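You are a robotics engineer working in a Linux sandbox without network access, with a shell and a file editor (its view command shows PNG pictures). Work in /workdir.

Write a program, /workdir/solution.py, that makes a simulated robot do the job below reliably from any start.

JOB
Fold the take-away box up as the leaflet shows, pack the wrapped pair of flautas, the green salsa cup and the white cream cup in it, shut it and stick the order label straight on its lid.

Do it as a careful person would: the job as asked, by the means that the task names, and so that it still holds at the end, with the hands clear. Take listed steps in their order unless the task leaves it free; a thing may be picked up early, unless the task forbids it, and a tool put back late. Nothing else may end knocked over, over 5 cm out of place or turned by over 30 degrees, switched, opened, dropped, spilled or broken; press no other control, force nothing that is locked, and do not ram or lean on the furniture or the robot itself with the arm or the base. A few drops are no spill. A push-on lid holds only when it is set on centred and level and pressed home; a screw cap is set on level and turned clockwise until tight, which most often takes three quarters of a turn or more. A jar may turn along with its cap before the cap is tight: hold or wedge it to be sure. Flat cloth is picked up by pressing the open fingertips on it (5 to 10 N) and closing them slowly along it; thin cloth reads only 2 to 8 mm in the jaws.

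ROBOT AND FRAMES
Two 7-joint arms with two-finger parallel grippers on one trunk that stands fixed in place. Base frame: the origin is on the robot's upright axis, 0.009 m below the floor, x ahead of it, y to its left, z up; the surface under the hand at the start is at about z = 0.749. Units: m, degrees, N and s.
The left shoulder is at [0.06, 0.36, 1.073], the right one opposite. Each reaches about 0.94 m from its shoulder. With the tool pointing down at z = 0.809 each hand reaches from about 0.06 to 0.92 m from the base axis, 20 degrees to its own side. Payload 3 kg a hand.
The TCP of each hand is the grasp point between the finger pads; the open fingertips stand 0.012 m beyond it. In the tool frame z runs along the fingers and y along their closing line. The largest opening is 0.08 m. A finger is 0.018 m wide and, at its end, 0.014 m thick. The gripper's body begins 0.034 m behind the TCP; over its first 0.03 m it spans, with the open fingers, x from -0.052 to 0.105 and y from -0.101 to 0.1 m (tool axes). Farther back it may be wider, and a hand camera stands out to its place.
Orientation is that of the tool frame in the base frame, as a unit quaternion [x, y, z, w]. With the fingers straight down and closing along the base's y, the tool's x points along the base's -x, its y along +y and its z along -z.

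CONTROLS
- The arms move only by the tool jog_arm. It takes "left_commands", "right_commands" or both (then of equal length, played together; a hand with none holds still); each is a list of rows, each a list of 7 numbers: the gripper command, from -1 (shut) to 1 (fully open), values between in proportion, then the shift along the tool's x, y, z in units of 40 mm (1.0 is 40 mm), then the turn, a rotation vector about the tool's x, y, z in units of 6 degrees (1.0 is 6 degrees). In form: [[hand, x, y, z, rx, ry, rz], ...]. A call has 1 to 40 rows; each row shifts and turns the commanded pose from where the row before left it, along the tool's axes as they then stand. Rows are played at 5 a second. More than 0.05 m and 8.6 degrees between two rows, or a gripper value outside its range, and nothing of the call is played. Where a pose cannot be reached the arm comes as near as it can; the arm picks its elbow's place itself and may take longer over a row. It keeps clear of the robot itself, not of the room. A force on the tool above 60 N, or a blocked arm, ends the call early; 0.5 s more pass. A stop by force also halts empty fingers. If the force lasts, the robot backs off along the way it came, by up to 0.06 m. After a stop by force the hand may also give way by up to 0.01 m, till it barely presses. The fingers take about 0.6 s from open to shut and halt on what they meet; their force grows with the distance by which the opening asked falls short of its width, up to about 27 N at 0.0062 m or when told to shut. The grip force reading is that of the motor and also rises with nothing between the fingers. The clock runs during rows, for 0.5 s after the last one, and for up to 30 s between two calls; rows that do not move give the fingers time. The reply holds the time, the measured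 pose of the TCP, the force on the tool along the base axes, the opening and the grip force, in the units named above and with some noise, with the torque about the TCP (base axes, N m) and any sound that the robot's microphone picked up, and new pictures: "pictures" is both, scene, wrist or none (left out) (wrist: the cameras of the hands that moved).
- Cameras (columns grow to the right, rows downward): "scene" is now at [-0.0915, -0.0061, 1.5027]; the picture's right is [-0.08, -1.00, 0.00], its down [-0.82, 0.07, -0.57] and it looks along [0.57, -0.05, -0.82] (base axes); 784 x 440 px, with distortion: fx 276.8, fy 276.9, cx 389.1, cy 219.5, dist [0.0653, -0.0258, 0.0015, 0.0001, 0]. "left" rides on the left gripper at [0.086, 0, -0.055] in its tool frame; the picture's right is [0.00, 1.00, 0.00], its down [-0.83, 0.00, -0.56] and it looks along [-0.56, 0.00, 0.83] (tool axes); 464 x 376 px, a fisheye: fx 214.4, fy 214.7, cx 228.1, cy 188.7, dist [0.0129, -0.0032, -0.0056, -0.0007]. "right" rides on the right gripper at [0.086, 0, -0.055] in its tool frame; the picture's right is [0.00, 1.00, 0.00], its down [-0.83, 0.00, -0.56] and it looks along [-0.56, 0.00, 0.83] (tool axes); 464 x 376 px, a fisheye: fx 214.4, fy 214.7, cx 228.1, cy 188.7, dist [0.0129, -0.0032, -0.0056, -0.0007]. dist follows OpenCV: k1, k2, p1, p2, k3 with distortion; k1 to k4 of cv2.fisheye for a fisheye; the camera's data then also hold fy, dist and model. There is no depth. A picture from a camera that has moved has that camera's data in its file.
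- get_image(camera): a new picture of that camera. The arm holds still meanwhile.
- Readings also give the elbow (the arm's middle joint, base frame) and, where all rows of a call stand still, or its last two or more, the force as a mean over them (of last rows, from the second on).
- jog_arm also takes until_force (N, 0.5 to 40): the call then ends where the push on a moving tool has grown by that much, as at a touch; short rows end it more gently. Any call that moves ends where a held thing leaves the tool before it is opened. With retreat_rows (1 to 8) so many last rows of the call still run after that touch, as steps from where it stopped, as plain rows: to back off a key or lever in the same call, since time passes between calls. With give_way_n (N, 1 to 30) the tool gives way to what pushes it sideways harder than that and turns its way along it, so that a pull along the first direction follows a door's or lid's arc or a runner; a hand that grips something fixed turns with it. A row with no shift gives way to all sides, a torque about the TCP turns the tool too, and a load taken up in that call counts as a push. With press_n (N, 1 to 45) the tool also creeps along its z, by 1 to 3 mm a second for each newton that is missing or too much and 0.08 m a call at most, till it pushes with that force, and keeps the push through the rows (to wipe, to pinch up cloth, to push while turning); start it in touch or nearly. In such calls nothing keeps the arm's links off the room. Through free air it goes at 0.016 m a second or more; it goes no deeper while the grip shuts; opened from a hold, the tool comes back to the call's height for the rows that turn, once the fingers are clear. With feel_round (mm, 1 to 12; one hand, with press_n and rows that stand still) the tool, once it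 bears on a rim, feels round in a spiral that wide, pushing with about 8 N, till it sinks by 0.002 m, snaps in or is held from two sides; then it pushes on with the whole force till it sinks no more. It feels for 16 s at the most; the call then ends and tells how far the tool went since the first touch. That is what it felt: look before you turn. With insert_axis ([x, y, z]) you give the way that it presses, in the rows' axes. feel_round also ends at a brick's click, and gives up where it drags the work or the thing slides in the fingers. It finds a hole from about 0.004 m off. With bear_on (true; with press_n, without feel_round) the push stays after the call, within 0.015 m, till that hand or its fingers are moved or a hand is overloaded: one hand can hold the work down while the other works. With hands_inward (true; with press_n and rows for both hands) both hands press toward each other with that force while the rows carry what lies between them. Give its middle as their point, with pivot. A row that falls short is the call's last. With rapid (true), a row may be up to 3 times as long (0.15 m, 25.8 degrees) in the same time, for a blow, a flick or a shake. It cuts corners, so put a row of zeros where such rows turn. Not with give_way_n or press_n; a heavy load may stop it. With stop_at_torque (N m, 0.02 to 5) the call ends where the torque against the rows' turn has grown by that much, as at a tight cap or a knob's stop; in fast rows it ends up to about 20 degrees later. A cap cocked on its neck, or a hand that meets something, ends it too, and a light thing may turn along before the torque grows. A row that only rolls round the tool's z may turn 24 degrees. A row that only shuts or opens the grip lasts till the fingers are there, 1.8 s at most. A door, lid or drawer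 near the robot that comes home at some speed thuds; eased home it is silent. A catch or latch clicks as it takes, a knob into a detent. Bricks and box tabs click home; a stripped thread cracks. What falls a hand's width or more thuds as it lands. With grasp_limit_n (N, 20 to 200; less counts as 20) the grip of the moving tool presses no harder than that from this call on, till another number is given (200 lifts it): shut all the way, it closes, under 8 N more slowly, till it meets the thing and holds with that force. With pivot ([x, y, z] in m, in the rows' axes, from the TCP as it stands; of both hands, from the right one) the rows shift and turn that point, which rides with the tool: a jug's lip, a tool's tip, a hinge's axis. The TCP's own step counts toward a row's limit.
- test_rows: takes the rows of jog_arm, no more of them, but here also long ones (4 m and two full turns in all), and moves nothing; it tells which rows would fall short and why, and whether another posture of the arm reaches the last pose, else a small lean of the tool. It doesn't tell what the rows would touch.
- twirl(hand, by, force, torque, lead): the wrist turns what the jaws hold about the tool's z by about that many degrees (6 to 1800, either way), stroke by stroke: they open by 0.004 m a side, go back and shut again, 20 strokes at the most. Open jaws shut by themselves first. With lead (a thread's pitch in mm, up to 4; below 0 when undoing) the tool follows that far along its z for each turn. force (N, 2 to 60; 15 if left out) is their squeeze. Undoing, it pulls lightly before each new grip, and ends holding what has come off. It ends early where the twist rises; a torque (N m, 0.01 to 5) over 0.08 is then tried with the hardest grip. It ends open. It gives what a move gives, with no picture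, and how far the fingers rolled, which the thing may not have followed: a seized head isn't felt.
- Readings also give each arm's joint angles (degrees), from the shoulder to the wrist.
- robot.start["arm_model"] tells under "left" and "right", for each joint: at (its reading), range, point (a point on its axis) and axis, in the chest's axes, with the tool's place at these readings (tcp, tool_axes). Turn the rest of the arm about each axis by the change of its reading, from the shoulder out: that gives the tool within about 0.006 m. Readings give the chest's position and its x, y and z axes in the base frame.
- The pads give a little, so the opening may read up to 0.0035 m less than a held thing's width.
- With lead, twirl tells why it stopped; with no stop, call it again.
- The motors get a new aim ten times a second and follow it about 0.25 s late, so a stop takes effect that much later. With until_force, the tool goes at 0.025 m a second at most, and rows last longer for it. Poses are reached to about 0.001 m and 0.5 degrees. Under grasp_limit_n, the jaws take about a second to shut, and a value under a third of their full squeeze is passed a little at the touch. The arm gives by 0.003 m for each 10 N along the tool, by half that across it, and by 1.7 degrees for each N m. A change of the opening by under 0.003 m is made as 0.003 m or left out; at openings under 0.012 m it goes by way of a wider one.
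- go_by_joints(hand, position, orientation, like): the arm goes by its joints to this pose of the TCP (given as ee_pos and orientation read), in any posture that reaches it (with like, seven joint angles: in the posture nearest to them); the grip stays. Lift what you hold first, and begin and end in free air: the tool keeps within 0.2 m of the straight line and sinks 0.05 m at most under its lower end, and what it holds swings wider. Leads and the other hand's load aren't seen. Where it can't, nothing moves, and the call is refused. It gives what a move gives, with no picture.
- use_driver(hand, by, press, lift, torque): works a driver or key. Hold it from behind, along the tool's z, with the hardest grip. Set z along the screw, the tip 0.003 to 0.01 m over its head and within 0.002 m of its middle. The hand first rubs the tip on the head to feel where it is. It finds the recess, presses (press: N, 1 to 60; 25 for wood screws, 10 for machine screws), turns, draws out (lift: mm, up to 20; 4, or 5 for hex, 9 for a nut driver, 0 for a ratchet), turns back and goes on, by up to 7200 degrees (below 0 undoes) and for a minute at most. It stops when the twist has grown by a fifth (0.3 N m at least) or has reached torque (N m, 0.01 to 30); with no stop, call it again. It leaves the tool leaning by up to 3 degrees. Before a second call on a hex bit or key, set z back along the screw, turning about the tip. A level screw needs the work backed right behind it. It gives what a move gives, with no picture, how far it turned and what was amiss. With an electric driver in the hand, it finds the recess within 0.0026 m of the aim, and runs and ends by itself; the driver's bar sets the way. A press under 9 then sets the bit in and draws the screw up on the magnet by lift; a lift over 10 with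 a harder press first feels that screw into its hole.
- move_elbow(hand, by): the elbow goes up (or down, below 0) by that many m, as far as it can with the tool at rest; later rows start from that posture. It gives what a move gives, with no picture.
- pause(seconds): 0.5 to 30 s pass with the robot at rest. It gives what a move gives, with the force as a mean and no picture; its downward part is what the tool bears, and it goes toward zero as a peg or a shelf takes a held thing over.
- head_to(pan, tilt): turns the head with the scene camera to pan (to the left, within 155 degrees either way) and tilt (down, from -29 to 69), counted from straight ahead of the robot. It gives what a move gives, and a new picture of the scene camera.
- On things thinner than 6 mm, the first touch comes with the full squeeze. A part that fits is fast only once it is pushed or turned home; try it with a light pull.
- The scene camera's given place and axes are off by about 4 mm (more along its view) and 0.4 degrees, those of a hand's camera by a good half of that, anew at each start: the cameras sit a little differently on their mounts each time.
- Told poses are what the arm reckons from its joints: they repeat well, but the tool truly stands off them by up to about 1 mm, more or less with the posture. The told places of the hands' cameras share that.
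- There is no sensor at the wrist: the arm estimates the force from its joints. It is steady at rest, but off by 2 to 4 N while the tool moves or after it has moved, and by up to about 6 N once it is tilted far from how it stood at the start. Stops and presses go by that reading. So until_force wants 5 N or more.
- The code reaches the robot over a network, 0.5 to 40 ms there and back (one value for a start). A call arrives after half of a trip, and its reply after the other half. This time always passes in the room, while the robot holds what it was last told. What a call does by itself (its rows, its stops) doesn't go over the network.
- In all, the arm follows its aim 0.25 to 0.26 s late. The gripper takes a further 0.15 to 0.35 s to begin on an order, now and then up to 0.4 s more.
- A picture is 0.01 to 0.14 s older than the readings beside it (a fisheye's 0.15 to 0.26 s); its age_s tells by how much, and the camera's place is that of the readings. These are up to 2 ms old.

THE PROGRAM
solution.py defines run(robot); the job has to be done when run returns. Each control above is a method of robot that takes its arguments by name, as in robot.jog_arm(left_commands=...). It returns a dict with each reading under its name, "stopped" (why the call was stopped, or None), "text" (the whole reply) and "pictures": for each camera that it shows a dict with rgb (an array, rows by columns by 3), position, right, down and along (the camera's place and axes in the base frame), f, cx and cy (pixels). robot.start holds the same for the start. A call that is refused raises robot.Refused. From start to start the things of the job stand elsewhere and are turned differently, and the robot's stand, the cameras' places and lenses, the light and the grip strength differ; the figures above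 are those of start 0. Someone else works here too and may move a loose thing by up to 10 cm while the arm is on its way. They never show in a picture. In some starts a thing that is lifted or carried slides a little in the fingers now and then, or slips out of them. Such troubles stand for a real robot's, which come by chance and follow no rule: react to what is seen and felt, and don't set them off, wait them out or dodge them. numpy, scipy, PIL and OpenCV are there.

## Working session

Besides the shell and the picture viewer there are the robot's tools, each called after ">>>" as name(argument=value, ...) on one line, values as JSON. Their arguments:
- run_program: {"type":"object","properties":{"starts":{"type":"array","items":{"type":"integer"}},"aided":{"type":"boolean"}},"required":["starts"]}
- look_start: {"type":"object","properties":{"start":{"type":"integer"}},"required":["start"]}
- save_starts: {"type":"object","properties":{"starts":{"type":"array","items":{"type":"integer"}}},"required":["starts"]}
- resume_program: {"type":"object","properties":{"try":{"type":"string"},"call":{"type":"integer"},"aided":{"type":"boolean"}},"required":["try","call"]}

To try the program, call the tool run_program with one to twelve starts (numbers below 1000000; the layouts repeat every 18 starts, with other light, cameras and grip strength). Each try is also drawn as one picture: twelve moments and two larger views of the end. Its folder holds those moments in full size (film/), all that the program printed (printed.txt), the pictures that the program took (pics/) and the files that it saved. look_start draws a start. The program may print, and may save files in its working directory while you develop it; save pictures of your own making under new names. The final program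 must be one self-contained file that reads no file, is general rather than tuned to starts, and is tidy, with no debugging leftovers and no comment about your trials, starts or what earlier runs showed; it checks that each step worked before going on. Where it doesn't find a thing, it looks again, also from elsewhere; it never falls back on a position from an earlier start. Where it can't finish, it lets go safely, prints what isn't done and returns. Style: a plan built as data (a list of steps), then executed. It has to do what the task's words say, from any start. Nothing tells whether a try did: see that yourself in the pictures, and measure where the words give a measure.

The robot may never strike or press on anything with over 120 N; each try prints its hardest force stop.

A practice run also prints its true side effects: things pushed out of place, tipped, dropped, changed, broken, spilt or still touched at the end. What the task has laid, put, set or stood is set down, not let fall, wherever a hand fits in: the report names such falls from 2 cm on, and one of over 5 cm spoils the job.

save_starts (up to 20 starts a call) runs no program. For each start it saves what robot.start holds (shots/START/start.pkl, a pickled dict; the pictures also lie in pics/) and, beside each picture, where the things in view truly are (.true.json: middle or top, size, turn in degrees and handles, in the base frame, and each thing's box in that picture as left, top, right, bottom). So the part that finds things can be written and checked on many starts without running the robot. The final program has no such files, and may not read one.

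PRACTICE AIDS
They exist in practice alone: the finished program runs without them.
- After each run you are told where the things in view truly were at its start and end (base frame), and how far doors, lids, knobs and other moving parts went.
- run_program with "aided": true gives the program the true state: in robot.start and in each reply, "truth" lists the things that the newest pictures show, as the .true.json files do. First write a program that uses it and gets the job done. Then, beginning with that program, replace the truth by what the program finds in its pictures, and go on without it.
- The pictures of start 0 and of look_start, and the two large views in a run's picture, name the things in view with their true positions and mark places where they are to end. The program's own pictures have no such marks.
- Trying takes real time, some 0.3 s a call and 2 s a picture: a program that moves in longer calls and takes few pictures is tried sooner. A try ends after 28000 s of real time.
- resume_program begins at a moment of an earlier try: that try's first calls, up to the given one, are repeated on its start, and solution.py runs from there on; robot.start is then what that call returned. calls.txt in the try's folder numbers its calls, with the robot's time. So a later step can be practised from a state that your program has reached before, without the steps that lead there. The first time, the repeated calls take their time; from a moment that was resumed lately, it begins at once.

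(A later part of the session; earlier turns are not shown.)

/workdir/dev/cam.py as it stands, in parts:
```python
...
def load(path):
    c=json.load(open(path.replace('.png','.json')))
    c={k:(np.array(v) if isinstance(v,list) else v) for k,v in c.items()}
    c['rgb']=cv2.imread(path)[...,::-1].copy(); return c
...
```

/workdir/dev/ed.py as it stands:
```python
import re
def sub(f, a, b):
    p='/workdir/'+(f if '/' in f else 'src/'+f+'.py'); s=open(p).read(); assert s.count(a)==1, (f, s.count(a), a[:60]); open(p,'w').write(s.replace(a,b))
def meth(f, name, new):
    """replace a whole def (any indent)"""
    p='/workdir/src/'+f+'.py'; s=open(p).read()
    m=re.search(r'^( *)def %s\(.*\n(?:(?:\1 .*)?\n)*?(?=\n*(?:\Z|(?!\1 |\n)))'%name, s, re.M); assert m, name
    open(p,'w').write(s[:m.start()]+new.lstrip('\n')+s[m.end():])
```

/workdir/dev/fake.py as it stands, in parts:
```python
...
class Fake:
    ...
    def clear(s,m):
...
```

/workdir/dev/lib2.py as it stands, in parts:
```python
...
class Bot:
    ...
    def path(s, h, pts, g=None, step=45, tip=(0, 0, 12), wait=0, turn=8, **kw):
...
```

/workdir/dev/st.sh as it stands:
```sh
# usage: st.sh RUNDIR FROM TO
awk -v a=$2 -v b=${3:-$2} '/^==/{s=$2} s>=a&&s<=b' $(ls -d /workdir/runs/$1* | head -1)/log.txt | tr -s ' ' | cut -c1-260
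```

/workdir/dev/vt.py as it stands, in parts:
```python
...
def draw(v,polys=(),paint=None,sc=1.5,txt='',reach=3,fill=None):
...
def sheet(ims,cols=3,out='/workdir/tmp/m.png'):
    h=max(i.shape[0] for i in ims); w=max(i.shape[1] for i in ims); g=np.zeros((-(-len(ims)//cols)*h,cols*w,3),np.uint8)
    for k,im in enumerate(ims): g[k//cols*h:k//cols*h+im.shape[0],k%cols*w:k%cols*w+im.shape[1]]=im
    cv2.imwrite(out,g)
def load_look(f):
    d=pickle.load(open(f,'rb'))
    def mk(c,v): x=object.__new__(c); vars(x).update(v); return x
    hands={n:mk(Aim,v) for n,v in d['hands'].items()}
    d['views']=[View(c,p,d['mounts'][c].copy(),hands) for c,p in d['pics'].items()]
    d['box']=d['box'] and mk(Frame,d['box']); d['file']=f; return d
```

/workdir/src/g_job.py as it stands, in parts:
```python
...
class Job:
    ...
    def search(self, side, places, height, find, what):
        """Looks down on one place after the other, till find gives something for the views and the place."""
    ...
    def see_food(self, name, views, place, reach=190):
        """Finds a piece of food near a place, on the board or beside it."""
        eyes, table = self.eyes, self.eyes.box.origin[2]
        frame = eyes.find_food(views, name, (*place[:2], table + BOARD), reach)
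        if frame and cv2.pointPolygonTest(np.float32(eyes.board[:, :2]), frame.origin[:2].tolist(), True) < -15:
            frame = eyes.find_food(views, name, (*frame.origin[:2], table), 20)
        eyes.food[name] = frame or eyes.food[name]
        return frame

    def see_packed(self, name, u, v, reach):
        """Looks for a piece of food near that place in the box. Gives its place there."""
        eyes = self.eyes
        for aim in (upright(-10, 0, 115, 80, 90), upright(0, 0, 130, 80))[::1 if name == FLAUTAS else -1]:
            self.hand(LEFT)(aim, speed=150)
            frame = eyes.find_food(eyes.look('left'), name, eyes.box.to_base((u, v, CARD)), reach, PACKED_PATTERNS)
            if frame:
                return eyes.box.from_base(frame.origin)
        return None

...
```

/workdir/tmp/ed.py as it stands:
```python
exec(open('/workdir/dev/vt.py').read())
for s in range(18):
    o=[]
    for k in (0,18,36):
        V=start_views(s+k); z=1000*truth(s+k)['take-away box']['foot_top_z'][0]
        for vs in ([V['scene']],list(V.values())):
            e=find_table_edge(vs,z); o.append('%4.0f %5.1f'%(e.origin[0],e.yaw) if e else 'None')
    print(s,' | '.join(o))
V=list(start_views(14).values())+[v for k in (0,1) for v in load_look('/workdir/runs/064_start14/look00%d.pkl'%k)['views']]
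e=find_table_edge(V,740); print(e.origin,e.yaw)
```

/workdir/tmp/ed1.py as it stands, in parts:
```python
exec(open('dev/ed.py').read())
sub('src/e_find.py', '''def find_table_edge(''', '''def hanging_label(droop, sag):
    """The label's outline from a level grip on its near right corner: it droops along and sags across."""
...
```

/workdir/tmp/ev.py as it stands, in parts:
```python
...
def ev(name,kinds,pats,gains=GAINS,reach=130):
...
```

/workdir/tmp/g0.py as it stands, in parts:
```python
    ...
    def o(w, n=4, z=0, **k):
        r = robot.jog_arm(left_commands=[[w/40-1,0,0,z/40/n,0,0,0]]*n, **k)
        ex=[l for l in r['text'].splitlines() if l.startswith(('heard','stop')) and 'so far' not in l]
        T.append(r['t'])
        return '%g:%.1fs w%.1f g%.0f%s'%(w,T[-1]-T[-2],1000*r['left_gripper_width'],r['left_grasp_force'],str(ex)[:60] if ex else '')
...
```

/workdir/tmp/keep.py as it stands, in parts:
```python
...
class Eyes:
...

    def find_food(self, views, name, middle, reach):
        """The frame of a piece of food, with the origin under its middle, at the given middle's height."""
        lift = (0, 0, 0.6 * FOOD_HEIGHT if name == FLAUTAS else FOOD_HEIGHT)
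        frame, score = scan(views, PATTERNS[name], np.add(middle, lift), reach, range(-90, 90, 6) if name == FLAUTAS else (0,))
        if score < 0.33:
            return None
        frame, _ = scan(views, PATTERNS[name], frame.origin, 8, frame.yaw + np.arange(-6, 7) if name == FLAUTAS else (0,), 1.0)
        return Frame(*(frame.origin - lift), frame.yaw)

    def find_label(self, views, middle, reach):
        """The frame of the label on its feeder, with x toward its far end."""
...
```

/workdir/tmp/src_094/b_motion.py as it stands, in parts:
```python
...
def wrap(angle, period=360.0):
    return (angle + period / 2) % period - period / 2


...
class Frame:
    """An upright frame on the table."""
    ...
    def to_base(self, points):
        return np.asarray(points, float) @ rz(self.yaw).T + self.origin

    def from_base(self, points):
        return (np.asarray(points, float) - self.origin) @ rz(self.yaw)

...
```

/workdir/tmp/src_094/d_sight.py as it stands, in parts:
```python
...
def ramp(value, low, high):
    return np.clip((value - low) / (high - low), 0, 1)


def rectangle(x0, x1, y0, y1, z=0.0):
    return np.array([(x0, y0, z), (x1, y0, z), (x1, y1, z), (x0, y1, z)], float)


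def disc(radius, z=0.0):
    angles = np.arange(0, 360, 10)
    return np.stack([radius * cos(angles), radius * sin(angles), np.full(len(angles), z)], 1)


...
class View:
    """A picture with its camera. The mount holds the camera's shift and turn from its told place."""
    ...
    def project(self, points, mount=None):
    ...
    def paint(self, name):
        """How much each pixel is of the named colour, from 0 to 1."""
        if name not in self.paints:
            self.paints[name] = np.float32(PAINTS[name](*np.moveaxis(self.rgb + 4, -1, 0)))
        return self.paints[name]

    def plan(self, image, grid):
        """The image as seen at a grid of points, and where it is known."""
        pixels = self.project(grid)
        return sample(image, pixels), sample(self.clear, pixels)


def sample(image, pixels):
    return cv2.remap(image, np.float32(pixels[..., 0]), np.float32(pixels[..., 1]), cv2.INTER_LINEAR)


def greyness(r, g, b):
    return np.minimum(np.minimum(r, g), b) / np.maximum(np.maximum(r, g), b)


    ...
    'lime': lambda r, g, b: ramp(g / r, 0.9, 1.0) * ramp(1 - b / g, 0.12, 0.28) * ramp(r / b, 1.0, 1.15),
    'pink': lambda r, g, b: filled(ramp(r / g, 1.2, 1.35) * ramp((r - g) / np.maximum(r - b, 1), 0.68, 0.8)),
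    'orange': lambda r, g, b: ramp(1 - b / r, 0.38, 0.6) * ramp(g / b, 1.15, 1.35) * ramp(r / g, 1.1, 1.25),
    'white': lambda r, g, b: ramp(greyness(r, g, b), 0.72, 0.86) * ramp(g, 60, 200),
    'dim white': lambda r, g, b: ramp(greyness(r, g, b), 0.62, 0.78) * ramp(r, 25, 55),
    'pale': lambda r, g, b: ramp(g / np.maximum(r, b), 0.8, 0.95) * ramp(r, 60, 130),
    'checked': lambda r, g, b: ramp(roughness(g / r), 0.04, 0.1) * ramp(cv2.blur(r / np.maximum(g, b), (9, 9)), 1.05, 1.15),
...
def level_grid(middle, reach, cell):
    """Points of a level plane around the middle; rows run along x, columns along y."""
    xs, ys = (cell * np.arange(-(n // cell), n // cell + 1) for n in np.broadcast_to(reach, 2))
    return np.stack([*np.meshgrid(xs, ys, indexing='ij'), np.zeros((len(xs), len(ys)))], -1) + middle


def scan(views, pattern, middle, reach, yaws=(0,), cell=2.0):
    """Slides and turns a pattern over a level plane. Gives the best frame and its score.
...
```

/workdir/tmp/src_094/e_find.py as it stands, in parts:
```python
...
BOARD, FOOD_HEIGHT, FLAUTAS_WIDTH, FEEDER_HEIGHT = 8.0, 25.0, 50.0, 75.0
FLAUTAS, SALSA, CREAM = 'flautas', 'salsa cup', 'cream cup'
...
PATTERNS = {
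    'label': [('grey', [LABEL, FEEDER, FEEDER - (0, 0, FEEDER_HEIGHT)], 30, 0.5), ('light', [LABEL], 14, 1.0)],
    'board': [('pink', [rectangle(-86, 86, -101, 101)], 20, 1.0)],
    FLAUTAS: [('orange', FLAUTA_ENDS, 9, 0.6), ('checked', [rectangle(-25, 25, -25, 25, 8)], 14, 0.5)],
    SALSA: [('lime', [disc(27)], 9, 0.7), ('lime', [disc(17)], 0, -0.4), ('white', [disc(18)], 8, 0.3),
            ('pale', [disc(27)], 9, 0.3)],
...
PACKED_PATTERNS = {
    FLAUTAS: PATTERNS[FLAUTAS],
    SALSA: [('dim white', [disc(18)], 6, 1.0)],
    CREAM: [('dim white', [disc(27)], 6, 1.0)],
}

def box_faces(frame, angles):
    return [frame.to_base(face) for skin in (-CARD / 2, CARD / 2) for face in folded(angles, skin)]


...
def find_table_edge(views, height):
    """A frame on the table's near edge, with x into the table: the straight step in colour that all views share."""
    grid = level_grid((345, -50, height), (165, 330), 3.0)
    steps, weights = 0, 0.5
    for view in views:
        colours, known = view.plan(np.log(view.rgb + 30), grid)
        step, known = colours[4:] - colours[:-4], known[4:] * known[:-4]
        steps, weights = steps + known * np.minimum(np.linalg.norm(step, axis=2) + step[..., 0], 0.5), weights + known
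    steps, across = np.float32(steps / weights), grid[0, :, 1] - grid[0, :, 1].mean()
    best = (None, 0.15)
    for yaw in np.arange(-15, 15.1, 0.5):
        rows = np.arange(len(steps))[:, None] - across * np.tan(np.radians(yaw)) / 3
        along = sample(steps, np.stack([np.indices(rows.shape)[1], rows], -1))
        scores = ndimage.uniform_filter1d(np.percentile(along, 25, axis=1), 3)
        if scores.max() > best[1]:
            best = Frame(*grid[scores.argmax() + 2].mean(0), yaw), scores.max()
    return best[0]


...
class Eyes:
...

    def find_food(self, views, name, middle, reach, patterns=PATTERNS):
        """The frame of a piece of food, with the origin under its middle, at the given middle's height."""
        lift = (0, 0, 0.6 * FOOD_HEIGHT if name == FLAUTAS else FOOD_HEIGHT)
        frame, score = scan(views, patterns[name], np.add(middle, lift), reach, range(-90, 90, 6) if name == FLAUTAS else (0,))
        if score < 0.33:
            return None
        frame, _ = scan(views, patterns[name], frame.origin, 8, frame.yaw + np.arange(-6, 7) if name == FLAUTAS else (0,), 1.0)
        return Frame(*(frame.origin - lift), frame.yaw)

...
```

```bash
cd /workdir && cat > tmp/v2.py <<'E'
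exec(open('/workdir/dev/vt.py').read())
D=pickle.load(open('tmp/food_ds.pkl','rb')); ims=[]; seen=set()
for d in D:
    if d['kind']=='z48' and ((d['name']==CREAM and (d['s']>=54 or d['s'] in(3,6,9,12)) and d['s'] not in seen) or (d['name']==SALSA and d['s'] in(17,61,55,57))):
        if d['name']==CREAM: seen.add(d['s'])
        v=load_look(d['f'])['views'][0]; im=draw(v,sc=.8,txt='%d'%d['s'])
        p=v.project(disc(20)+[*d['c'][:2],d['table']+33]); c=sample(v.rgb,p[None])[0]
        palm=v.rgb[350:372,180:280].reshape(-1,3).mean(0)
        print(d['s'],d['name'],np.percentile(c,20,0).round(),np.percentile(c,80,0).round(),'ratio %.2f %.2f'%tuple(np.median(c[:,::2]/c[:,1:2],0)),'palm',palm.round(),'%.2f %.2f'%tuple(palm[::2]/palm[1]))
        ims.append(im)
sheet(ims,5)
E
python tmp/v2.py
```

```text
64 cream cup [166. 156. 132.] [254. 253. 250.] ratio 1.06 0.87 palm [111.  89.  65.] 1.25 0.73
62 cream cup [146. 133. 126.] [254. 243. 238.] ratio 1.09 0.96 palm [102.  74.  58.] 1.38 0.79
61 salsa cup [56. 67. 22.] [133. 135. 107.] ratio 0.89 0.42 palm [79. 62. 49.] 1.27 0.79
61 cream cup [120. 113.  98.] [219. 205. 190.] ratio 1.09 0.89 palm [98. 61. 49.] 1.60 0.79
60 cream cup [116. 115. 114.] [255. 255. 255.] ratio 1.00 1.00 palm [119.  88.  86.] 1.35 0.98
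59 cream cup [192. 170. 150.] [255. 248. 237.] ratio 1.08 0.91 palm [140.  97.  82.] 1.44 0.84
58 cream cup [132. 123. 111.] [234. 231. 216.] ratio 1.07 0.92 palm [100.  71.  56.] 1.40 0.79
56 cream cup [189. 167. 156.] [235. 229. 230.] ratio 1.10 0.96 palm [100.  63.  58.] 1.58 0.92
55 salsa cup [52. 67. 17.] [119. 149.  58.] ratio 0.80 0.38 palm [92. 76. 49.] 1.21 0.64
55 cream cup [102.  97.  75.] [184. 178. 152.] ratio 1.03 0.85 palm [81. 63. 43.] 1.29 0.68
54 cream cup [96. 92. 75.] [216. 208. 182.] ratio 1.01 0.92 palm [119.  88.  66.] 1.36 0.75
17 salsa cup [42. 34. 26.] [137. 136. 103.] ratio 1.07 0.80 palm [97. 76. 49.] 1.28 0.64
17 salsa cup [95. 99. 54.] [203. 191. 171.] ratio 1.01 0.72 palm [112.  80.  60.] 1.40 0.75
9 cream cup [143. 128. 119.] [254. 242. 226.] ratio 1.10 0.95 palm [125.  87.  56.] 1.44 0.65
12 cream cup [190. 193. 170.] [229. 234. 212.] ratio 0.99 0.89 palm [99. 75. 54.] 1.31 0.72
6 cream cup [215. 208. 208.] [254. 254. 255.] ratio 1.02 1.00 palm [136.  93.  84.] 1.47 0.91
3 cream cup [135. 140. 123.] [227. 233. 207.] ratio 0.97 0.89 palm [89. 67. 45.] 1.33 0.67
```

View /workdir/tmp/m.png

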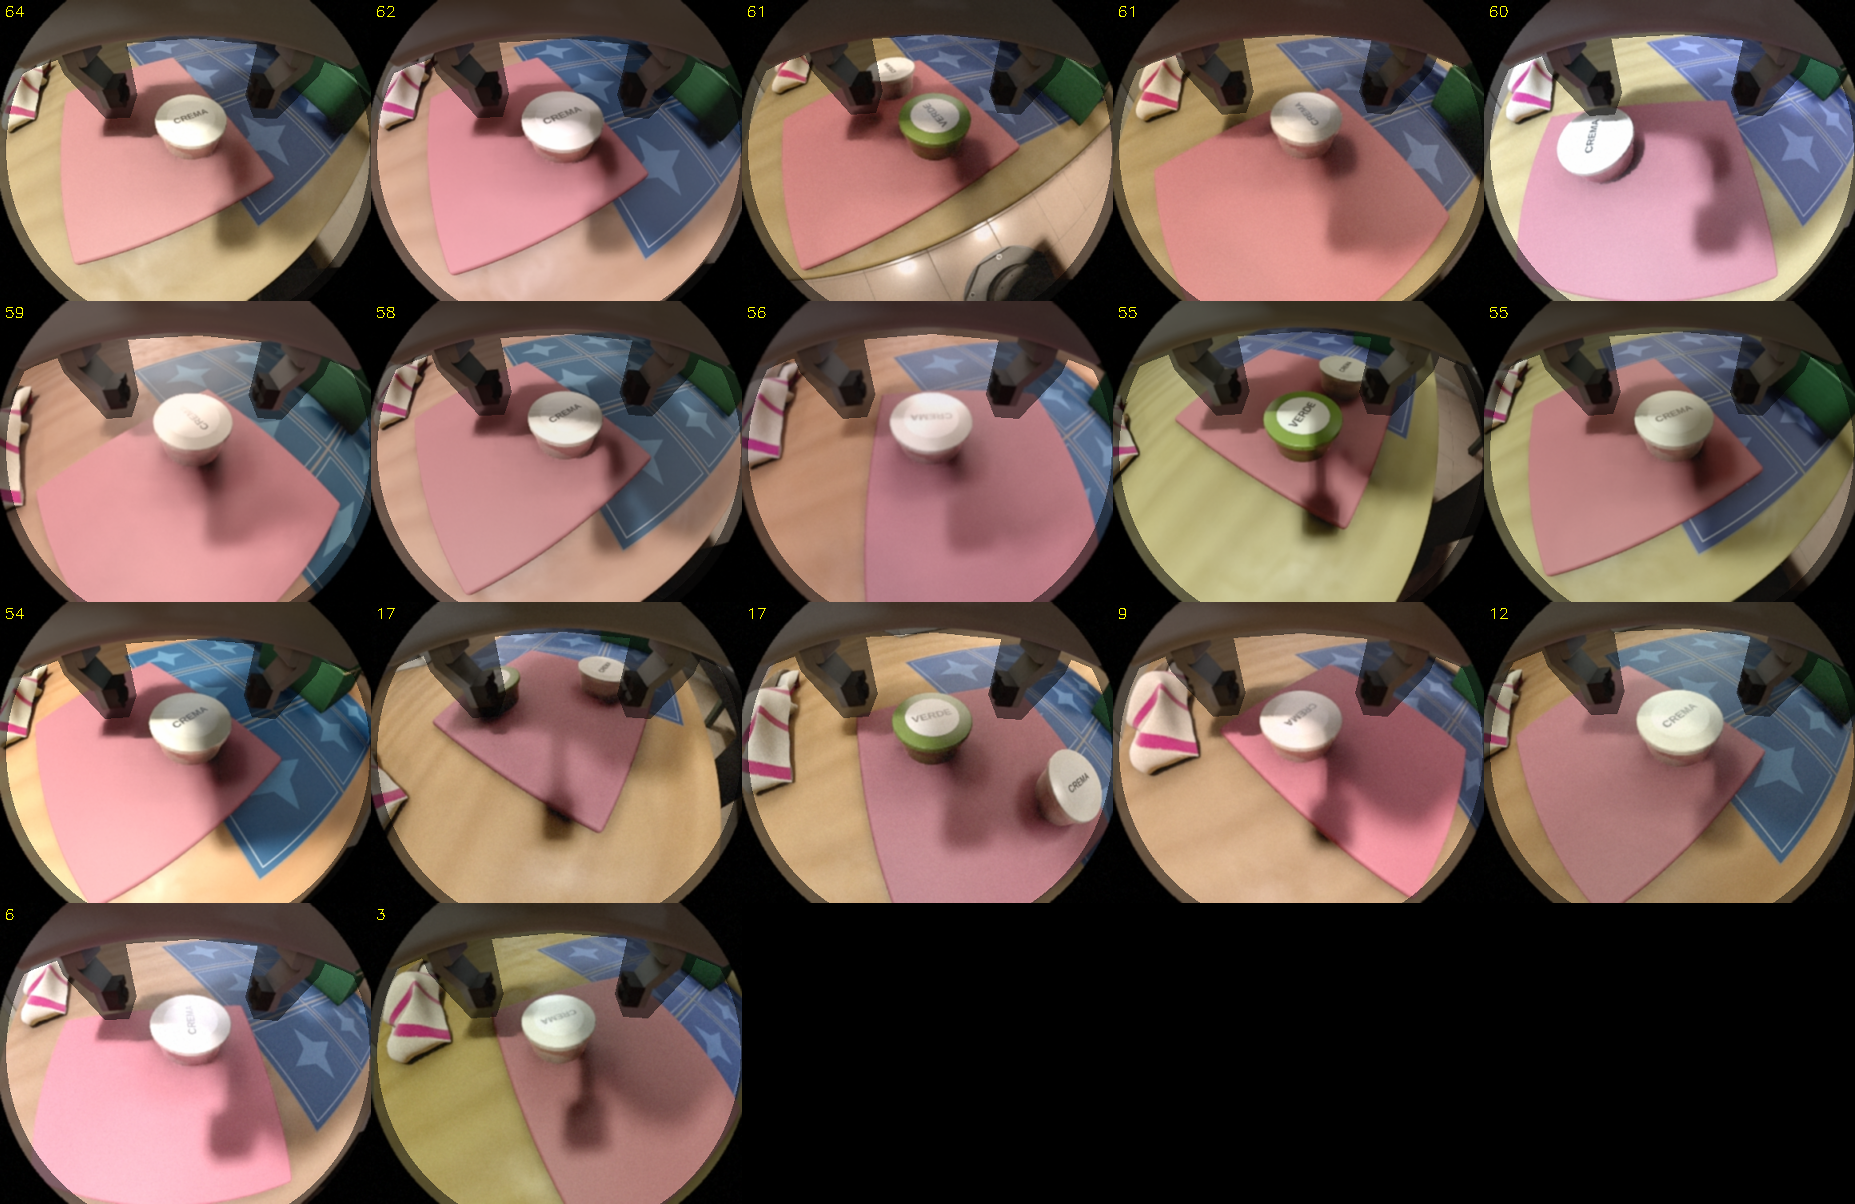

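```bash
cd /workdir && cat > tmp/ev2.py <<'E'
__name__='x'
exec(open('/workdir/tmp/ev.py').read())
PAINTS['deep']=lambda r,g,b: ramp(g/r,0.95,1.05)*ramp(1-b/g,0.28,0.42)
PAINTS['lime2']=lambda r,g,b: ramp(g/r,0.92,1.02)*ramp(1-b/g,0.2,0.36)*ramp(r/b,1.0,1.15)
PAINTS['w2']=lambda r,g,b: ramp(greyness(r,g,b),0.55,0.85)*ramp(g/np.maximum(r,b),.75,.9)*ramp(g,40,140)
PAINTS['w3']=lambda r,g,b: ramp(greyness(r,g,b),0.55,0.8)*ramp(g/np.maximum(r,b),.7,.88)*ramp(g,30,130)
c=[disc(27)]
pats=[[('white',c,9,.4),('dim white',c,9,.3),('pale',c,9,.5),('deep',c,0,-1.5)],
      [('w2',c,9,1),('deep',c,0,-1.5)],
      [('w2',c,9,.7),('white',c,9,.4),('deep',c,0,-1.5)],
      [('w3',c,9,.7),('light',c,9,.8),('deep',c,0,-1.5)],
      [('pale',c,9,.6),('light',c,9,.8),('white',c,9,.3),('deep',c,0,-1.5)],]
ev(CREAM,('z198','z118','z48','box'),pats,reach=190)
E
time python tmp/ev2.py
```

```text
cream cup z198 pat 0 n 30 plain min 0.79 (s61) med 0.98 | min per gain 0.79 0.51 0.72 0.68 0.59 0.73 0.82 | max err [3 3 3 3 3 3 3] | fails 0
cream cup z198 pat 1 n 30 plain min 0.70 (s61) med 0.87 | min per gain 0.70 0.46 0.57 0.56 0.56 0.68 0.75 | max err [3 3 3 3 3 3 3] | fails 0
cream cup z198 pat 2 n 30 plain min 0.72 (s61) med 0.93 | min per gain 0.72 0.40 0.71 0.60 0.60 0.64 0.79 | max err [3 3 3 3 3 3 3] | fails 0
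cream cup z198 pat 3 n 30 plain min 0.75 (s16) med 0.91 | min per gain 0.75 0.66 0.57 0.78 0.50 0.69 0.66 | max err [3 3 3 3 3 3 3] | fails 0
cream cup z198 pat 4 n 30 plain min 0.84 (s61) med 1.08 | min per gain 0.84 0.64 0.94 0.74 0.88 0.71 0.97 | max err [3 3 3 3 3 3 3] | fails 0
cream cup z118 pat 0 n 30 plain min 0.71 (s16) med 0.97 | min per gain 0.71 0.39 0.59 0.65 0.48 0.69 0.67 | max err [3 4 3 3 3 3 3] | fails 0
cream cup z118 pat 1 n 30 plain min 0.63 (s16) med 0.86 | min per gain 0.63 0.39 0.47 0.56 0.43 0.67 0.61 | max err [3 3 3 3 3 3 3] | fails 0
cream cup z118 pat 2 n 30 plain min 0.69 (s61) med 0.94 | min per gain 0.69 0.29 0.60 0.61 0.48 0.61 0.70 | max err [3 3 3 3 3 3 3] | fails 1
cream cup z118 pat 3 n 30 plain min 0.66 (s16) med 0.95 | min per gain 0.66 0.64 0.51 0.77 0.46 0.60 0.56 | max err [3 3 3 3 3 3 3] | fails 0
cream cup z118 pat 4 n 30 plain min 0.82 (s61) med 1.10 | min per gain 0.82 0.56 0.82 0.72 0.75 0.68 0.85 | max err [3 3 3 3 3 3 3] | fails 0
cream cup z48 pat 0 n 31 plain min 0.52 (s16) med 0.86 | min per gain 0.52 0.45 0.44 0.58 0.40 0.53 0.49 | max err [4 6 4 4 4 4 4] | fails 1
cream cup z48 pat 1 n 31 plain min 0.44 (s16) med 0.79 | min per gain 0.44 0.41 0.33 0.51 0.31 0.51 0.44 | max err [  4   4   4   4 128   4   4] | fails 1
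cream cup z48 pat 2 n 31 plain min 0.53 (s16) med 0.83 | min per gain 0.53 0.31 0.45 0.54 0.37 0.45 0.50 | max err [4 6 4 4 4 4 4] | fails 5
cream cup z48 pat 3 n 31 plain min 0.51 (s16) med 0.84 | min per gain 0.51 0.53 0.43 0.60 0.40 0.48 0.48 | max err [4 4 4 4 4 4 4] | fails 0
cream cup z48 pat 4 n 31 plain min 0.75 (s61) med 0.92 | min per gain 0.75 0.52 0.64 0.58 0.64 0.53 0.68 | max err [4 4 4 4 4 4 4] | fails 0
cream cup box pat 0 n 26 plain min 0.73 (s61) med 0.96 | min per gain 0.73 0.35 0.82 0.54 0.84 0.62 0.81 | max err [4 4 4 4 4 4 4] | fails 0
cream cup box pat 1 n 26 plain min 0.69 (s61) med 0.82 | min per gain 0.69 0.35 0.70 0.45 0.74 0.56 0.73 | max err [4 4 4 4 4 4 4] | fails 0
cream cup box pat 2 n 26 plain min 0.65 (s61) med 0.89 | min per gain 0.65 0.24 0.70 0.46 0.79 0.49 0.74 | max err [4 4 4 4 4 4 4] | fails 2
cream cup box pat 3 n 26 plain min 0.88 (s61) med 1.02 | min per gain 0.88 0.64 0.86 0.81 0.92 0.71 0.98 | max err [4 4 4 4 4 4 4] | fails 0
cream cup box pat 4 n 26 plain min 0.83 (s61) med 1.14 | min per gain 0.83 0.55 0.92 0.63 1.02 0.63 0.99 | max err [4 4 4 4 4 4 4] | fails 0
real	0m36.136s
user	0m35.375s
sys	0m0.940s
```

```bash
cd /workdir && cat > tmp/ev3.py <<'E'
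__name__='x'
exec(open('/workdir/tmp/ev.py').read())
PAINTS['deep']=lambda r,g,b: ramp(g/r,0.95,1.05)*ramp(1-b/g,0.28,0.42)
def fp(name,kinds,pats,reach=130):
    for kind in kinds:
        R=[]
        for i,d in enumerate(D):
            if d['name']!=name or d['kind']!=kind: continue
            v=load_look(d['f'])['views'][0]
            mid=np.array([*d['c'][:2],d['table']+(CARD if kind=='box' else BOARD)+25])
            if kind!='held':
                m=np.zeros(v.clear.shape,np.uint8); cv2.fillConvexPoly(m,cv2.convexHull(np.int32(v.project(np.vstack([disc(33),disc(29,-26)])+mid))),1)
                v.rgb=np.float32(cv2.inpaint(np.uint8(v.rgb),m,3,cv2.INPAINT_TELEA))
            R.append([scan([v],p,mid,{'box':24,'held':15}.get(kind,reach))[1] for p in pats])
        R=np.array(R); print('FP',name,kind,'max',' '.join('%.2f'%x for x in R.max(0)),'p90',' '.join('%.2f'%x for x in np.percentile(R,90,0)))
c=[disc(27)]; i=[disc(18)]
if 1:
  pats=[PATTERNS[CREAM],PACKED_PATTERNS[CREAM],[('pale',c,9,.5),('light',c,9,.6),('white',c,9,.25),('deep',c,0,-1.5)]]
  fp(CREAM,('z198','z118','z48','box','held'),pats)
  pats=[PATTERNS[SALSA],PACKED_PATTERNS[SALSA],
   [('lime',c,9,.7),('deep',[disc(17)],0,-.5),('dim white',i,7,.3),('pale',c,9,.3),('dim white',c,0,-.2)],
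   [('lime',c,9,.5),('deep',c,9,.4),('deep',[disc(17)],0,-.5),('light',i,7,.8),('pale',c,9,.2)],
   [('dim white',i,6,.6),('light',i,6,1)]]
  ev(SALSA,('z198','z118','z48','box'),pats)
  fp(SALSA,('z198','z118','z48','box','held'),pats)
E
time python tmp/ev3.py
```

```text
FP cream cup z198 max 0.31 0.41 0.31 p90 0.24 0.38 0.26
FP cream cup z118 max 0.38 0.39 0.37 p90 0.22 0.36 0.28
FP cream cup z48 max 0.25 0.46 0.33 p90 0.23 0.36 0.27
FP cream cup box max -0.02 0.24 0.06 p90 -0.06 0.13 0.00
FP cream cup held max 0.03 0.12 0.06 p90 -0.00 0.07 0.04
salsa cup z198 pat 0 n 28 plain min 0.54 (s61) med 0.75 | min per gain 0.54 0.37 0.58 0.41 0.57 0.44 0.50 | max err [3 3 2 3 3 3 3] | fails 0
salsa cup z198 pat 1 n 28 plain min 0.52 (s60) med 0.82 | min per gain 0.52 0.43 0.56 0.44 0.36 0.52 0.40 | max err [  3 113   3   3   3   3  44] | fails 2
salsa cup z198 pat 2 n 28 plain min 0.49 (s60) med 0.67 | min per gain 0.49 0.47 0.50 0.45 0.34 0.48 0.25 | max err [3 3 3 3 3 3 3] | fails 1
salsa cup z198 pat 3 n 28 plain min 0.64 (s6) med 0.84 | min per gain 0.64 0.59 0.62 0.52 0.49 0.55 0.39 | max err [3 3 3 3 3 3 3] | fails 0
salsa cup z198 pat 4 n 28 plain min 0.58 (s6) med 0.88 | min per gain 0.58 0.54 0.58 0.52 0.43 0.50 0.41 | max err [ 3  3  3  3  3  3 84] | fails 1
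salsa cup z118 pat 0 n 28 plain min 0.67 (s61) med 0.77 | min per gain 0.67 0.51 0.67 0.58 0.61 0.56 0.69 | max err [3 3 3 3 3 3 3] | fails 0
salsa cup z118 pat 1 n 28 plain min 0.62 (s56) med 0.79 | min per gain 0.62 0.62 0.66 0.58 0.54 0.61 0.62 | max err [3 3 3 3 4 3 3] | fails 0
salsa cup z118 pat 2 n 28 plain min 0.55 (s16) med 0.67 | min per gain 0.55 0.61 0.52 0.43 0.47 0.52 0.54 | max err [3 3 3 3 3 3 3] | fails 0
salsa cup z118 pat 3 n 28 plain min 0.70 (s16) med 0.86 | min per gain 0.70 0.65 0.66 0.53 0.60 0.60 0.71 | max err [3 3 3 3 3 3 3] | fails 0
salsa cup z118 pat 4 n 28 plain min 0.69 (s56) med 0.93 | min per gain 0.69 0.71 0.70 0.65 0.59 0.59 0.71 | max err [3 3 3 3 3 3 3] | fails 0
salsa cup z48 pat 0 n 28 plain min 0.19 (s17) med 0.63 | min per gain 0.19 0.09 0.22 0.11 0.21 0.16 0.20 | max err [112 113 111 117 104 112 111] | fails 7
salsa cup z48 pat 1 n 28 plain min 0.38 (s16) med 0.66 | min per gain 0.38 0.36 0.40 0.35 0.37 0.38 0.38 | max err [110  86 105 112 127 110 112] | fails 14
salsa cup z48 pat 2 n 28 plain min 0.05 (s17) med 0.54 | min per gain 0.05 0.04 0.10 0.00 0.04 0.03 0.05 | max err [ 20 135 106 150 113  21  20] | fails 13
salsa cup z48 pat 3 n 28 plain min 0.13 (s17) med 0.69 | min per gain 0.13 0.09 0.17 0.10 0.16 0.09 0.17 | max err [118 120 106 120 106  99 118] | fails 7
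salsa cup z48 pat 4 n 28 plain min 0.38 (s17) med 0.70 | min per gain 0.38 0.28 0.37 0.40 0.39 0.33 0.43 | max err [105 132 105 105 105 105 105] | fails 9
salsa cup box pat 0 n 27 plain min 0.23 (s54) med 0.40 | min per gain 0.23 0.09 0.20 0.23 0.26 0.18 0.29 | max err [4 4 4 4 4 4 4] | fails 61
salsa cup box pat 1 n 27 plain min 0.61 (s6) med 0.79 | min per gain 0.61 0.14 0.62 0.57 0.57 0.61 0.61 | max err [3 3 3 3 3 3 3] | fails 2
salsa cup box pat 2 n 27 plain min 0.31 (s8) med 0.48 | min per gain 0.31 0.19 0.35 0.23 0.34 0.27 0.33 | max err [4 4 4 4 4 4 4] | fails 12
salsa cup box pat 3 n 27 plain min 0.35 (s54) med 0.52 | min per gain 0.35 0.29 0.36 0.32 0.37 0.29 0.40 | max err [4 4 4 4 4 4 4] | fails 8
salsa cup box pat 4 n 27 plain min 0.56 (s55) med 0.72 | min per gain 0.56 0.24 0.54 0.53 0.64 0.50 0.59 | max err [3 3 3 3 4 3 3] | fails 2
FP salsa cup z198 max 0.33 0.46 0.27 0.29 0.42 p90 0.31 0.41 0.19 0.27 0.41
FP salsa cup z118 max 0.33 0.49 0.29 0.29 0.45 p90 0.31 0.43 0.17 0.28 0.43
FP salsa cup z48 max 0.32 0.50 0.28 0.28 0.57 p90 0.27 0.48 0.17 0.27 0.51
FP salsa cup box max 0.04 0.29 0.11 0.11 0.25 p90 0.03 0.14 0.09 0.07 0.14
FP salsa cup held max 0.00 0.14 -0.00 0.07 0.14 p90 -0.00 0.07 -0.00 0.05 0.09
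real	0m27.624s
user	0m26.138s
sys	0m1.681s
```

```bash
cd /workdir && cat > tmp/ev4.py <<'E'
exec(open('/workdir/dev/vt.py').read())
import os,re,warnings
def edge(views, height, mask, pc=25):
    grid = level_grid((345, -50, height), (165, 330), 3.0)
    steps, weights, green = 0, 0.5, 0
    for view in views:
        colours, known = view.plan(np.log(view.rgb + 30), grid)
        step, known = colours[4:] - colours[:-4], known[4:] * known[:-4]
        steps, weights = steps + known * np.minimum(np.linalg.norm(step, axis=2) + step[..., 0], 0.5), weights + known
        green = green + known*view.plan(view.paint('green'),grid[:-4])[0]
    steps, across = np.float32(steps / weights), grid[0, :, 1] - grid[0, :, 1].mean()
    if mask: steps[green/weights>.4]=np.nan
    S=[]; Y=np.arange(-15, 15.1, 0.5)
    for yaw in Y:
        rows = np.arange(len(steps))[:, None] - across * np.tan(np.radians(yaw)) / 3
        along = sample(steps, np.stack([np.indices(rows.shape)[1], rows], -1))
        S.append(ndimage.uniform_filter1d((np.nanpercentile if mask else np.percentile)(along, pc, axis=1), 3))
    S=np.array(S); a,b=np.unravel_index(S.argmax(),S.shape); best=S.max(); S[:,max(b-6,0):b+7]=0
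    return '%3.0f %5.1f %.2f/%.2f'%(grid[b+2,0,0],Y[a],best,S.max())
done=set()
for r in sorted(glob.glob('runs/*'))[::-1]:
    m=re.search(r'start(\d+)$',r)
    if not m or not os.path.exists(r+'/look002.pkl') or not os.path.exists(r+'/state00.pkl'): continue
    s=int(m.group(1))
    if s in done: continue
    done.add(s); a,b=load_look(r+'/look001.pkl'),load_look(r+'/look002.pkl')
    p=json.load(open(r+'/pics/000_scene.json')); p['rgb']=cv2.imread(r+'/pics/000_scene.png')[...,::-1]
    if len(done)==1: print(p.keys())
    p.setdefault('model','pinhole'); p.setdefault('f',p.get('fx'))
    V=[View('scene',p,np.zeros(6),{})]+a['views']+b['views']; z=b['box'].origin[2]
    print(s,s%18,edge(V,z,0),'|',edge(V,z,1),'|',edge(V,z,0,45))
E
time python tmp/ev4.py
```

```text
dict_keys(['position', 'right', 'down', 'along', 'f', 'cx', 'cy', 'fy', 'dist', 'model', 'age_s', 'rgb'])
7 7 381  -6.0 0.38/0.16 | 381  -6.5 0.42/0.16 | 381  -7.0 0.43/0.20
63 9 312   2.5 0.38/0.15 | 312   2.5 0.38/0.15 | 312   2.5 0.41/0.19
57 3 258   6.5 0.42/0.14 | 258   6.5 0.43/0.18 | 258   6.5 0.43/0.18
54 0 219  -2.5 0.40/0.16 | 219  -2.5 0.40/0.16 | 219  -2.5 0.42/0.20
3 3 258   7.0 0.35/0.16 | 258   7.0 0.37/0.16 | 258   7.0 0.38/0.20
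58 4 303  -3.0 0.23/0.15 | 306  -4.5 0.34/0.16 | 306  -4.5 0.34/0.19
65 11 291  -7.5 0.13/0.13 | 333   1.5 0.36/0.14 | 330   1.0 0.35/0.19
64 10 345  -1.0 0.32/0.16 | 348  -0.5 0.35/0.16 | 345  -0.5 0.38/0.21
62 8 291  -5.5 0.18/0.15 | 300  -5.5 0.39/0.16 | 300  -5.0 0.37/0.20
61 7 381  -7.5 0.32/0.17 | 381  -7.5 0.34/0.17 | 381  -7.0 0.42/0.20
60 6 237  -4.5 0.40/0.15 | 237  -4.5 0.40/0.15 | 237  -4.0 0.43/0.20
59 5 246   2.0 0.30/0.13 | 249   3.5 0.41/0.20 | 249   3.0 0.41/0.19
56 2 339  -3.5 0.41/0.15 | 339  -3.5 0.42/0.17 | 339  -4.0 0.44/0.20
55 1 342  -2.5 0.39/0.15 | 342  -2.5 0.39/0.19 | 345  -3.0 0.43/0.19
5 5 243   2.5 0.24/0.11 | 246   3.0 0.39/0.18 | 246   3.0 0.39/0.18
1 1 345  -3.0 0.43/0.16 | 345  -3.0 0.43/0.20 | 345  -3.0 0.44/0.21
8 8 288  -6.5 0.18/0.14 | 297  -5.5 0.44/0.15 | 297  -5.0 0.44/0.19
2 2 339  -4.5 0.31/0.14 | 336  -3.0 0.32/0.16 | 339  -4.0 0.38/0.20
17 17 357   0.5 0.40/0.14 | 357   0.5 0.40/0.16 | 357   1.0 0.42/0.16
16 16 303  -1.0 0.30/0.12 | 309  -1.0 0.43/0.15 | 309  -1.0 0.43/0.15
15 15 342  -6.0 0.20/0.16 | 351  -6.0 0.42/0.17 | 351  -6.0 0.43/0.23
10 10 345  -0.5 0.39/0.19 | 345  -0.5 0.40/0.19 | 345  -0.5 0.42/0.25
9 9 318   2.5 0.40/0.16 | 318   2.5 0.40/0.16 | 318   2.5 0.42/0.18
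14 14 333   5.0 0.40/0.15 | 333   5.0 0.40/0.15 | 333   5.0 0.43/0.20
13 13 351   1.0 0.43/0.16 | 351   1.0 0.43/0.16 | 351   1.0 0.43/0.20
12 12 396   3.5 0.38/0.14 | 396   3.5 0.38/0.14 | 393   4.0 0.41/0.19
11 11 291   1.5 0.17/0.14 | 330   1.5 0.40/0.17 | 330   1.5 0.40/0.22
6 6 237  -4.0 0.38/0.15 | 237  -4.0 0.38/0.15 | 237  -4.0 0.41/0.19
4 4 303  -4.0 0.25/0.13 | 306  -4.5 0.44/0.14 | 306  -4.5 0.43/0.16
0 0 222  -2.5 0.39/0.15 | 222  -2.5 0.39/0.15 | 222  -3.0 0.43/0.19
real	0m10.429s
user	0m10.193s
sys	0m0.160s
```

```bash
cd /workdir && cat > tmp/p1.py <<'E'
exec(open('dev/ed.py').read())
sub('e_find',"best = (None, 0.15)","best = (None, 0.2)")
sub('e_find',"np.percentile(along, 25, axis=1)","np.percentile(along, 45, axis=1)")
s=open('src/e_find.py').read()
a=s.index("    SALSA: [('lime', [disc(27)], 9, 0.7)"); b=s.index("\n\ndef box_faces")
s=s[:a]+"""    SALSA: [('lime', [disc(27)], 9, 0.5), ('deep lime', [disc(27)], 9, 0.4), ('pale', [disc(27)], 9, 0.2),
            ('deep lime', [disc(17)], 0, -0.5), ('light', [disc(18)], 7, 0.8)],
    CREAM: [('pale', [disc(27)], 9, 0.45), ('light', [disc(27)], 9, 0.55), ('white', [disc(27)], 9, 0.22),
            ('deep lime', [disc(27)], 0, -1.5)],
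}
"""+s[b:]
open('src/e_find.py','w').write(s)
sub('d_sight',"""    'dim white': lambda r, g, b: ramp(greyness(r, g, b), 0.62, 0.78) * ramp(r, 25, 55),\n""","")
sub('d_sight',"""    'pink': lambda""","""    'deep lime': lambda r, g, b: ramp(g / r, 0.95, 1.05) * ramp(1 - b / g, 0.28, 0.42),\n    'pink': lambda""")
meth('e_find','find_food','''
    def find_food(self, views, name, middle, reach):
        """The frame of a piece of food, with the origin under its middle, at the given middle's height."""
        lift = (0, 0, 0.6 * FOOD_HEIGHT if name == FLAUTAS else FOOD_HEIGHT)
        frame, score = scan(views, PATTERNS[name], np.add(middle, lift), reach, range(-90, 90, 6) if name == FLAUTAS else (0,))
        if score < (0.33 if reach > 30 else 0.22):
            return None
        frame, _ = scan(views, PATTERNS[name], frame.origin, 8, frame.yaw + np.arange(-6, 7) if name == FLAUTAS else (0,), 1.0)
        return Frame(*(frame.origin - lift), frame.yaw)
''')
sub('g_job',", reach, PACKED_PATTERNS)",", reach)")
E
python tmp/p1.py; grep -n "dim white\|PACKED" src/*.py
cat > tmp/v3.py <<'E'
exec(open('/workdir/dev/vt.py').read())
D=pickle.load(open('tmp/food_ds.pkl','rb')); ims=[]
for d in D:
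    if d['kind']=='held' and d['name']==FLAUTAS:
        L=load_look(d['f']); v=L['views'][0]; t=L['T']['wrapped pair of flautas']
        F=Frame(*d['c'],d['yaw']); print(d['s'],L['box'].from_base(d['c']),wrap(d['yaw']-L['box'].yaw,180),t['tilt'],t['size'],L['box'].from_base(L['hands']['left']['place']))
        ims.append(draw(v,[F.to_base(rectangle(-66,66,-25,25))],'no',sc=.8,txt='%d'%d['s']))
sheet(ims,5)
E
python tmp/v3.py; sh dev/st.sh 095_start54 25 26
```

```text
64 [-20.2  -0.5 115. ] -89.54931938420647 8 [0.132, 0.05, 0.026] [-19.4  -0.6 110.1]
62 [-21.    0.  114.6] -89.87500753238896 8 [0.132, 0.05, 0.026] [-19.5  -0.5 109.6]
61 [-21.2  -2.3 113.7] -89.69064850285086 8 [0.132, 0.05, 0.026] [-20.3   0.1 109.7]
60 [-21.3   2.1 113.6] -89.46895677950391 9 [0.132, 0.05, 0.026] [-20.7   1.2 108.8]
59 [-23.1   0.8 113.1] -89.59346825852963 8 [0.132, 0.05, 0.026] [-22.   -0.1 107.6]
58 [-22.6   3.1 115.6] 89.93874198167757 8 [0.132, 0.05, 0.026] [-22.9   0.2 110.8]
56 [-22.    3.5 114.9] 89.98036645868146 8 [0.132, 0.05, 0.026] [-20.7   1.3 110.7]
55 [-21.    3.6 115.3] -89.80816599061015 8 [0.132, 0.05, 0.026] [-19.8   0.5 109.8]
54 [-21.2   1.7 115. ] -89.99977673044292 8 [0.132, 0.05, 0.026] [-20.6   1.1 109.1]
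1 [-20.4  11.9 114.2] 89.88922959664009 8 [0.132, 0.05, 0.026] [-20.    0.1 108.9]
== 25 pack the flautas @206
 t343 L[437 273 939] w79.7 
 look 18 left box[-0 0 1] y1 t0 BW=92 LLW=82 RLW=81
 flautas [485 281 -81] err [-0.6 -0.6 0. ]
 salsa cup [380 308 0] err [1.4 0.4 0. ]
 cream cup [393 227 0] err [0.4 4.4 0. ]
 t346 L[0 0 110] w69.8 
 look 19 left box[-0 0 1] y1 t0 BW=92 LLW=82 RLW=81
 flautas [486 284 -80] err [0.4 2.4 1. ]
 t349 L[0 0 40] w69.8 
 look 20 left box[-0 0 1] y1 t0 BW=91 RLW=81
 flautas [487 281 -80] err [ 1.4 -0.6 1. ]
 t351 L[0 0 36] w66.7 
 t352 L[0 0 8] w66.7 
 t354 L[0 0 8] w47.3 g9 
 t356 L[0 0 100] w47.3 g8 
 t359 L[-20 0 110] w47.3 g9 
 look 21 right box[-0 0 1] y1 t0 BW=91 flaut[-21 2 115] y0 t8
 box [415 -51 0] moved 2 err [ 0.9 -1. 0.2] 
 look 22 left box[-0 0 1] y1 t0 BW=91 flaut[-21 2 115] y0 t8
 flautas [397 -59 -92] err [ 4.1 -10.7 -1. ]
 t363 L[0 9 38] w47.3 g9 
 t364 L[0 9 26] w47.3 g8 
 t366 L[0 9 26] w58.3 
 t368 L[-4 9 80] w58.3 
 t369 L[-10 0 115] w79.9 
 look 23 left box[-0 0 1] y1 t0 BW=91 L=-58 flaut[2 11 16] y-1 t0
 flautas [417 -39 -92] err [ 1.1 -0.1 0. ]
== 26 push the flautas to the back @231
 t371 R[-20 -205 170] w79.7 
 look 24 right box[-0 0 1] y1 t0 BW=91 L=-58 flaut[2 11 16] y-1 t0
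 box [415 -51 0] moved 2 err [ 0.7 -1.2 0.2] 
 t372 L[-10 0 115] w79.9 
 look 25 left box[-1 1 1] y-0 t0 BW=91 L=-58 flaut[1 12 16] y-2 t0
 flautas [417 -38 -92] err [0.7 0.8 0. ]
 t377 R[-2 -97 80] w69.6 
 t379 R[-2 -97 56] d[-0 1 13] w69.6 stopped in row 6 (right hand): TOUCH 
 t380 R[-2 -83 70] d[-0 -0 2] w69.6 
 t381 L[-90 13 90] w79.9 
 t382 L[-90 13 30] w79.9 
 t385 L[-46 13 20] w79.9 
 t387 L[-56 13 100] w79.9 
 t390 R[-20 -205 170] w79.7 
 look 26 right box[-1 1 1] y-0 t0 BW=90 RIW=87 RWT=93 flaut[33 12 16] y-0 t0
 box [415 -51 0] moved 1 err [ 1.3 -1. 0.3] 
 t392 L[-10 0 115] w79.9 
 look 27 left box[-1 1 1] y-0 t0 BW=90 L=-58 RIW=87 RWT=93 flaut[33 12 16] y-0 t0
 flautas [449 -39 -90] err [1.3 0.1 0. ]
 t395 L[-30 200 150] w79.9 
```

View /workdir/tmp/m.png

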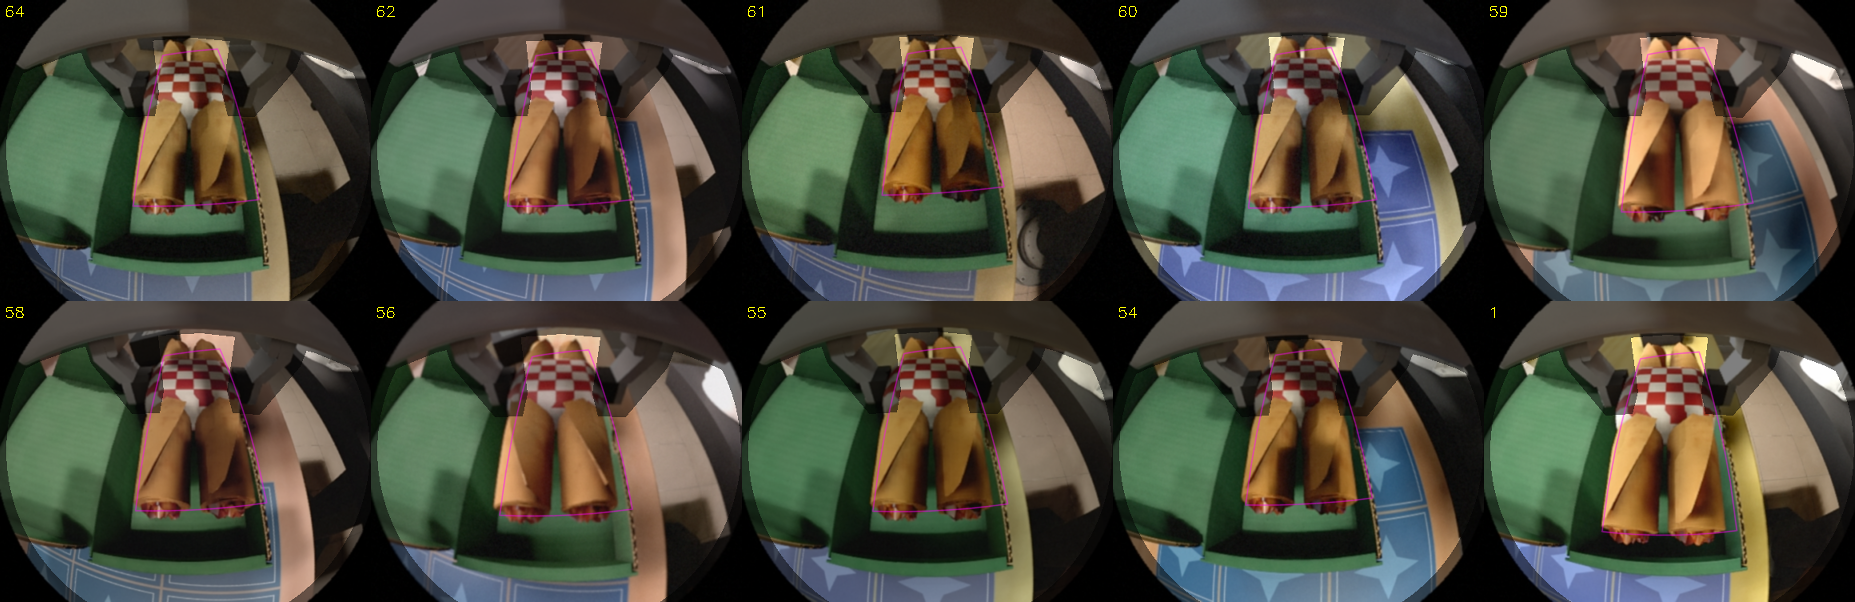

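```bash
cd /workdir && cat > tmp/v4.py <<'E'
exec(open('/workdir/dev/vt.py').read())
D=pickle.load(open('tmp/food_ds.pkl','rb')); ims=[]
PAINTS['warm']=lambda r,g,b: ramp(r/g,0.95,1.15)
for d in D:
    if d['kind']=='held' and d['name']==FLAUTAS:
        L=load_look(d['f']); v=L['views'][0]; B=L['box']; h=B.from_base(L['hands']['left']['place']); tv=B.from_base(d['c'])[1]; o=[]
        for paint in ('orange','warm'):
            vs=np.arange(30,100); grid=B.to_base(np.array([[(h[0]+u,x,115) for x in vs] for u in (-15,-11,11,15)]))
            p=v.plan(v.paint(paint),grid)[0].mean(0); end=vs[np.argmax(np.cumsum(p-.5))]; o.append(end-tv)
        for paint in ('orange','warm'):
            F,s=scan([v],[(paint,[rectangle(-22,22,50,68)],0,1),(paint,[rectangle(-22,22,68,80)],0,-1)],B.to_base((h[0],0,115)),(4,25),(B.yaw,),1.0); o+= [B.from_base(F.origin)[1]-tv,10*s]
        print(d['s'],'%.1f'%tv,np.array(o))
E
python tmp/v4.py
```

```text
64 -0.5 [68.5 68.5  0.5  7.6  0.5  7.9]
62 0.0 [64.  69.  -2.   6.1  1.   8. ]
61 -2.3 [69.3 69.3  0.3  7.1  1.3  8.1]
60 2.1 [66.9 67.9 -1.1  6.9 -0.1  7.9]
59 0.8 [69.2 70.2  1.2  7.5  2.2  7.8]
58 3.1 [68.9 68.9 -0.1  6.   0.9  7.6]
56 3.5 [68.5 68.5 -0.5  7.5  0.5  8. ]
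55 3.6 [68.4 68.4  0.4  7.4  0.4  7.7]
54 1.7 [69.3 69.3  0.3  7.3  1.3  7.9]
1 11.9 [69.1 70.1  1.1  7.9  2.1  7.7]
```

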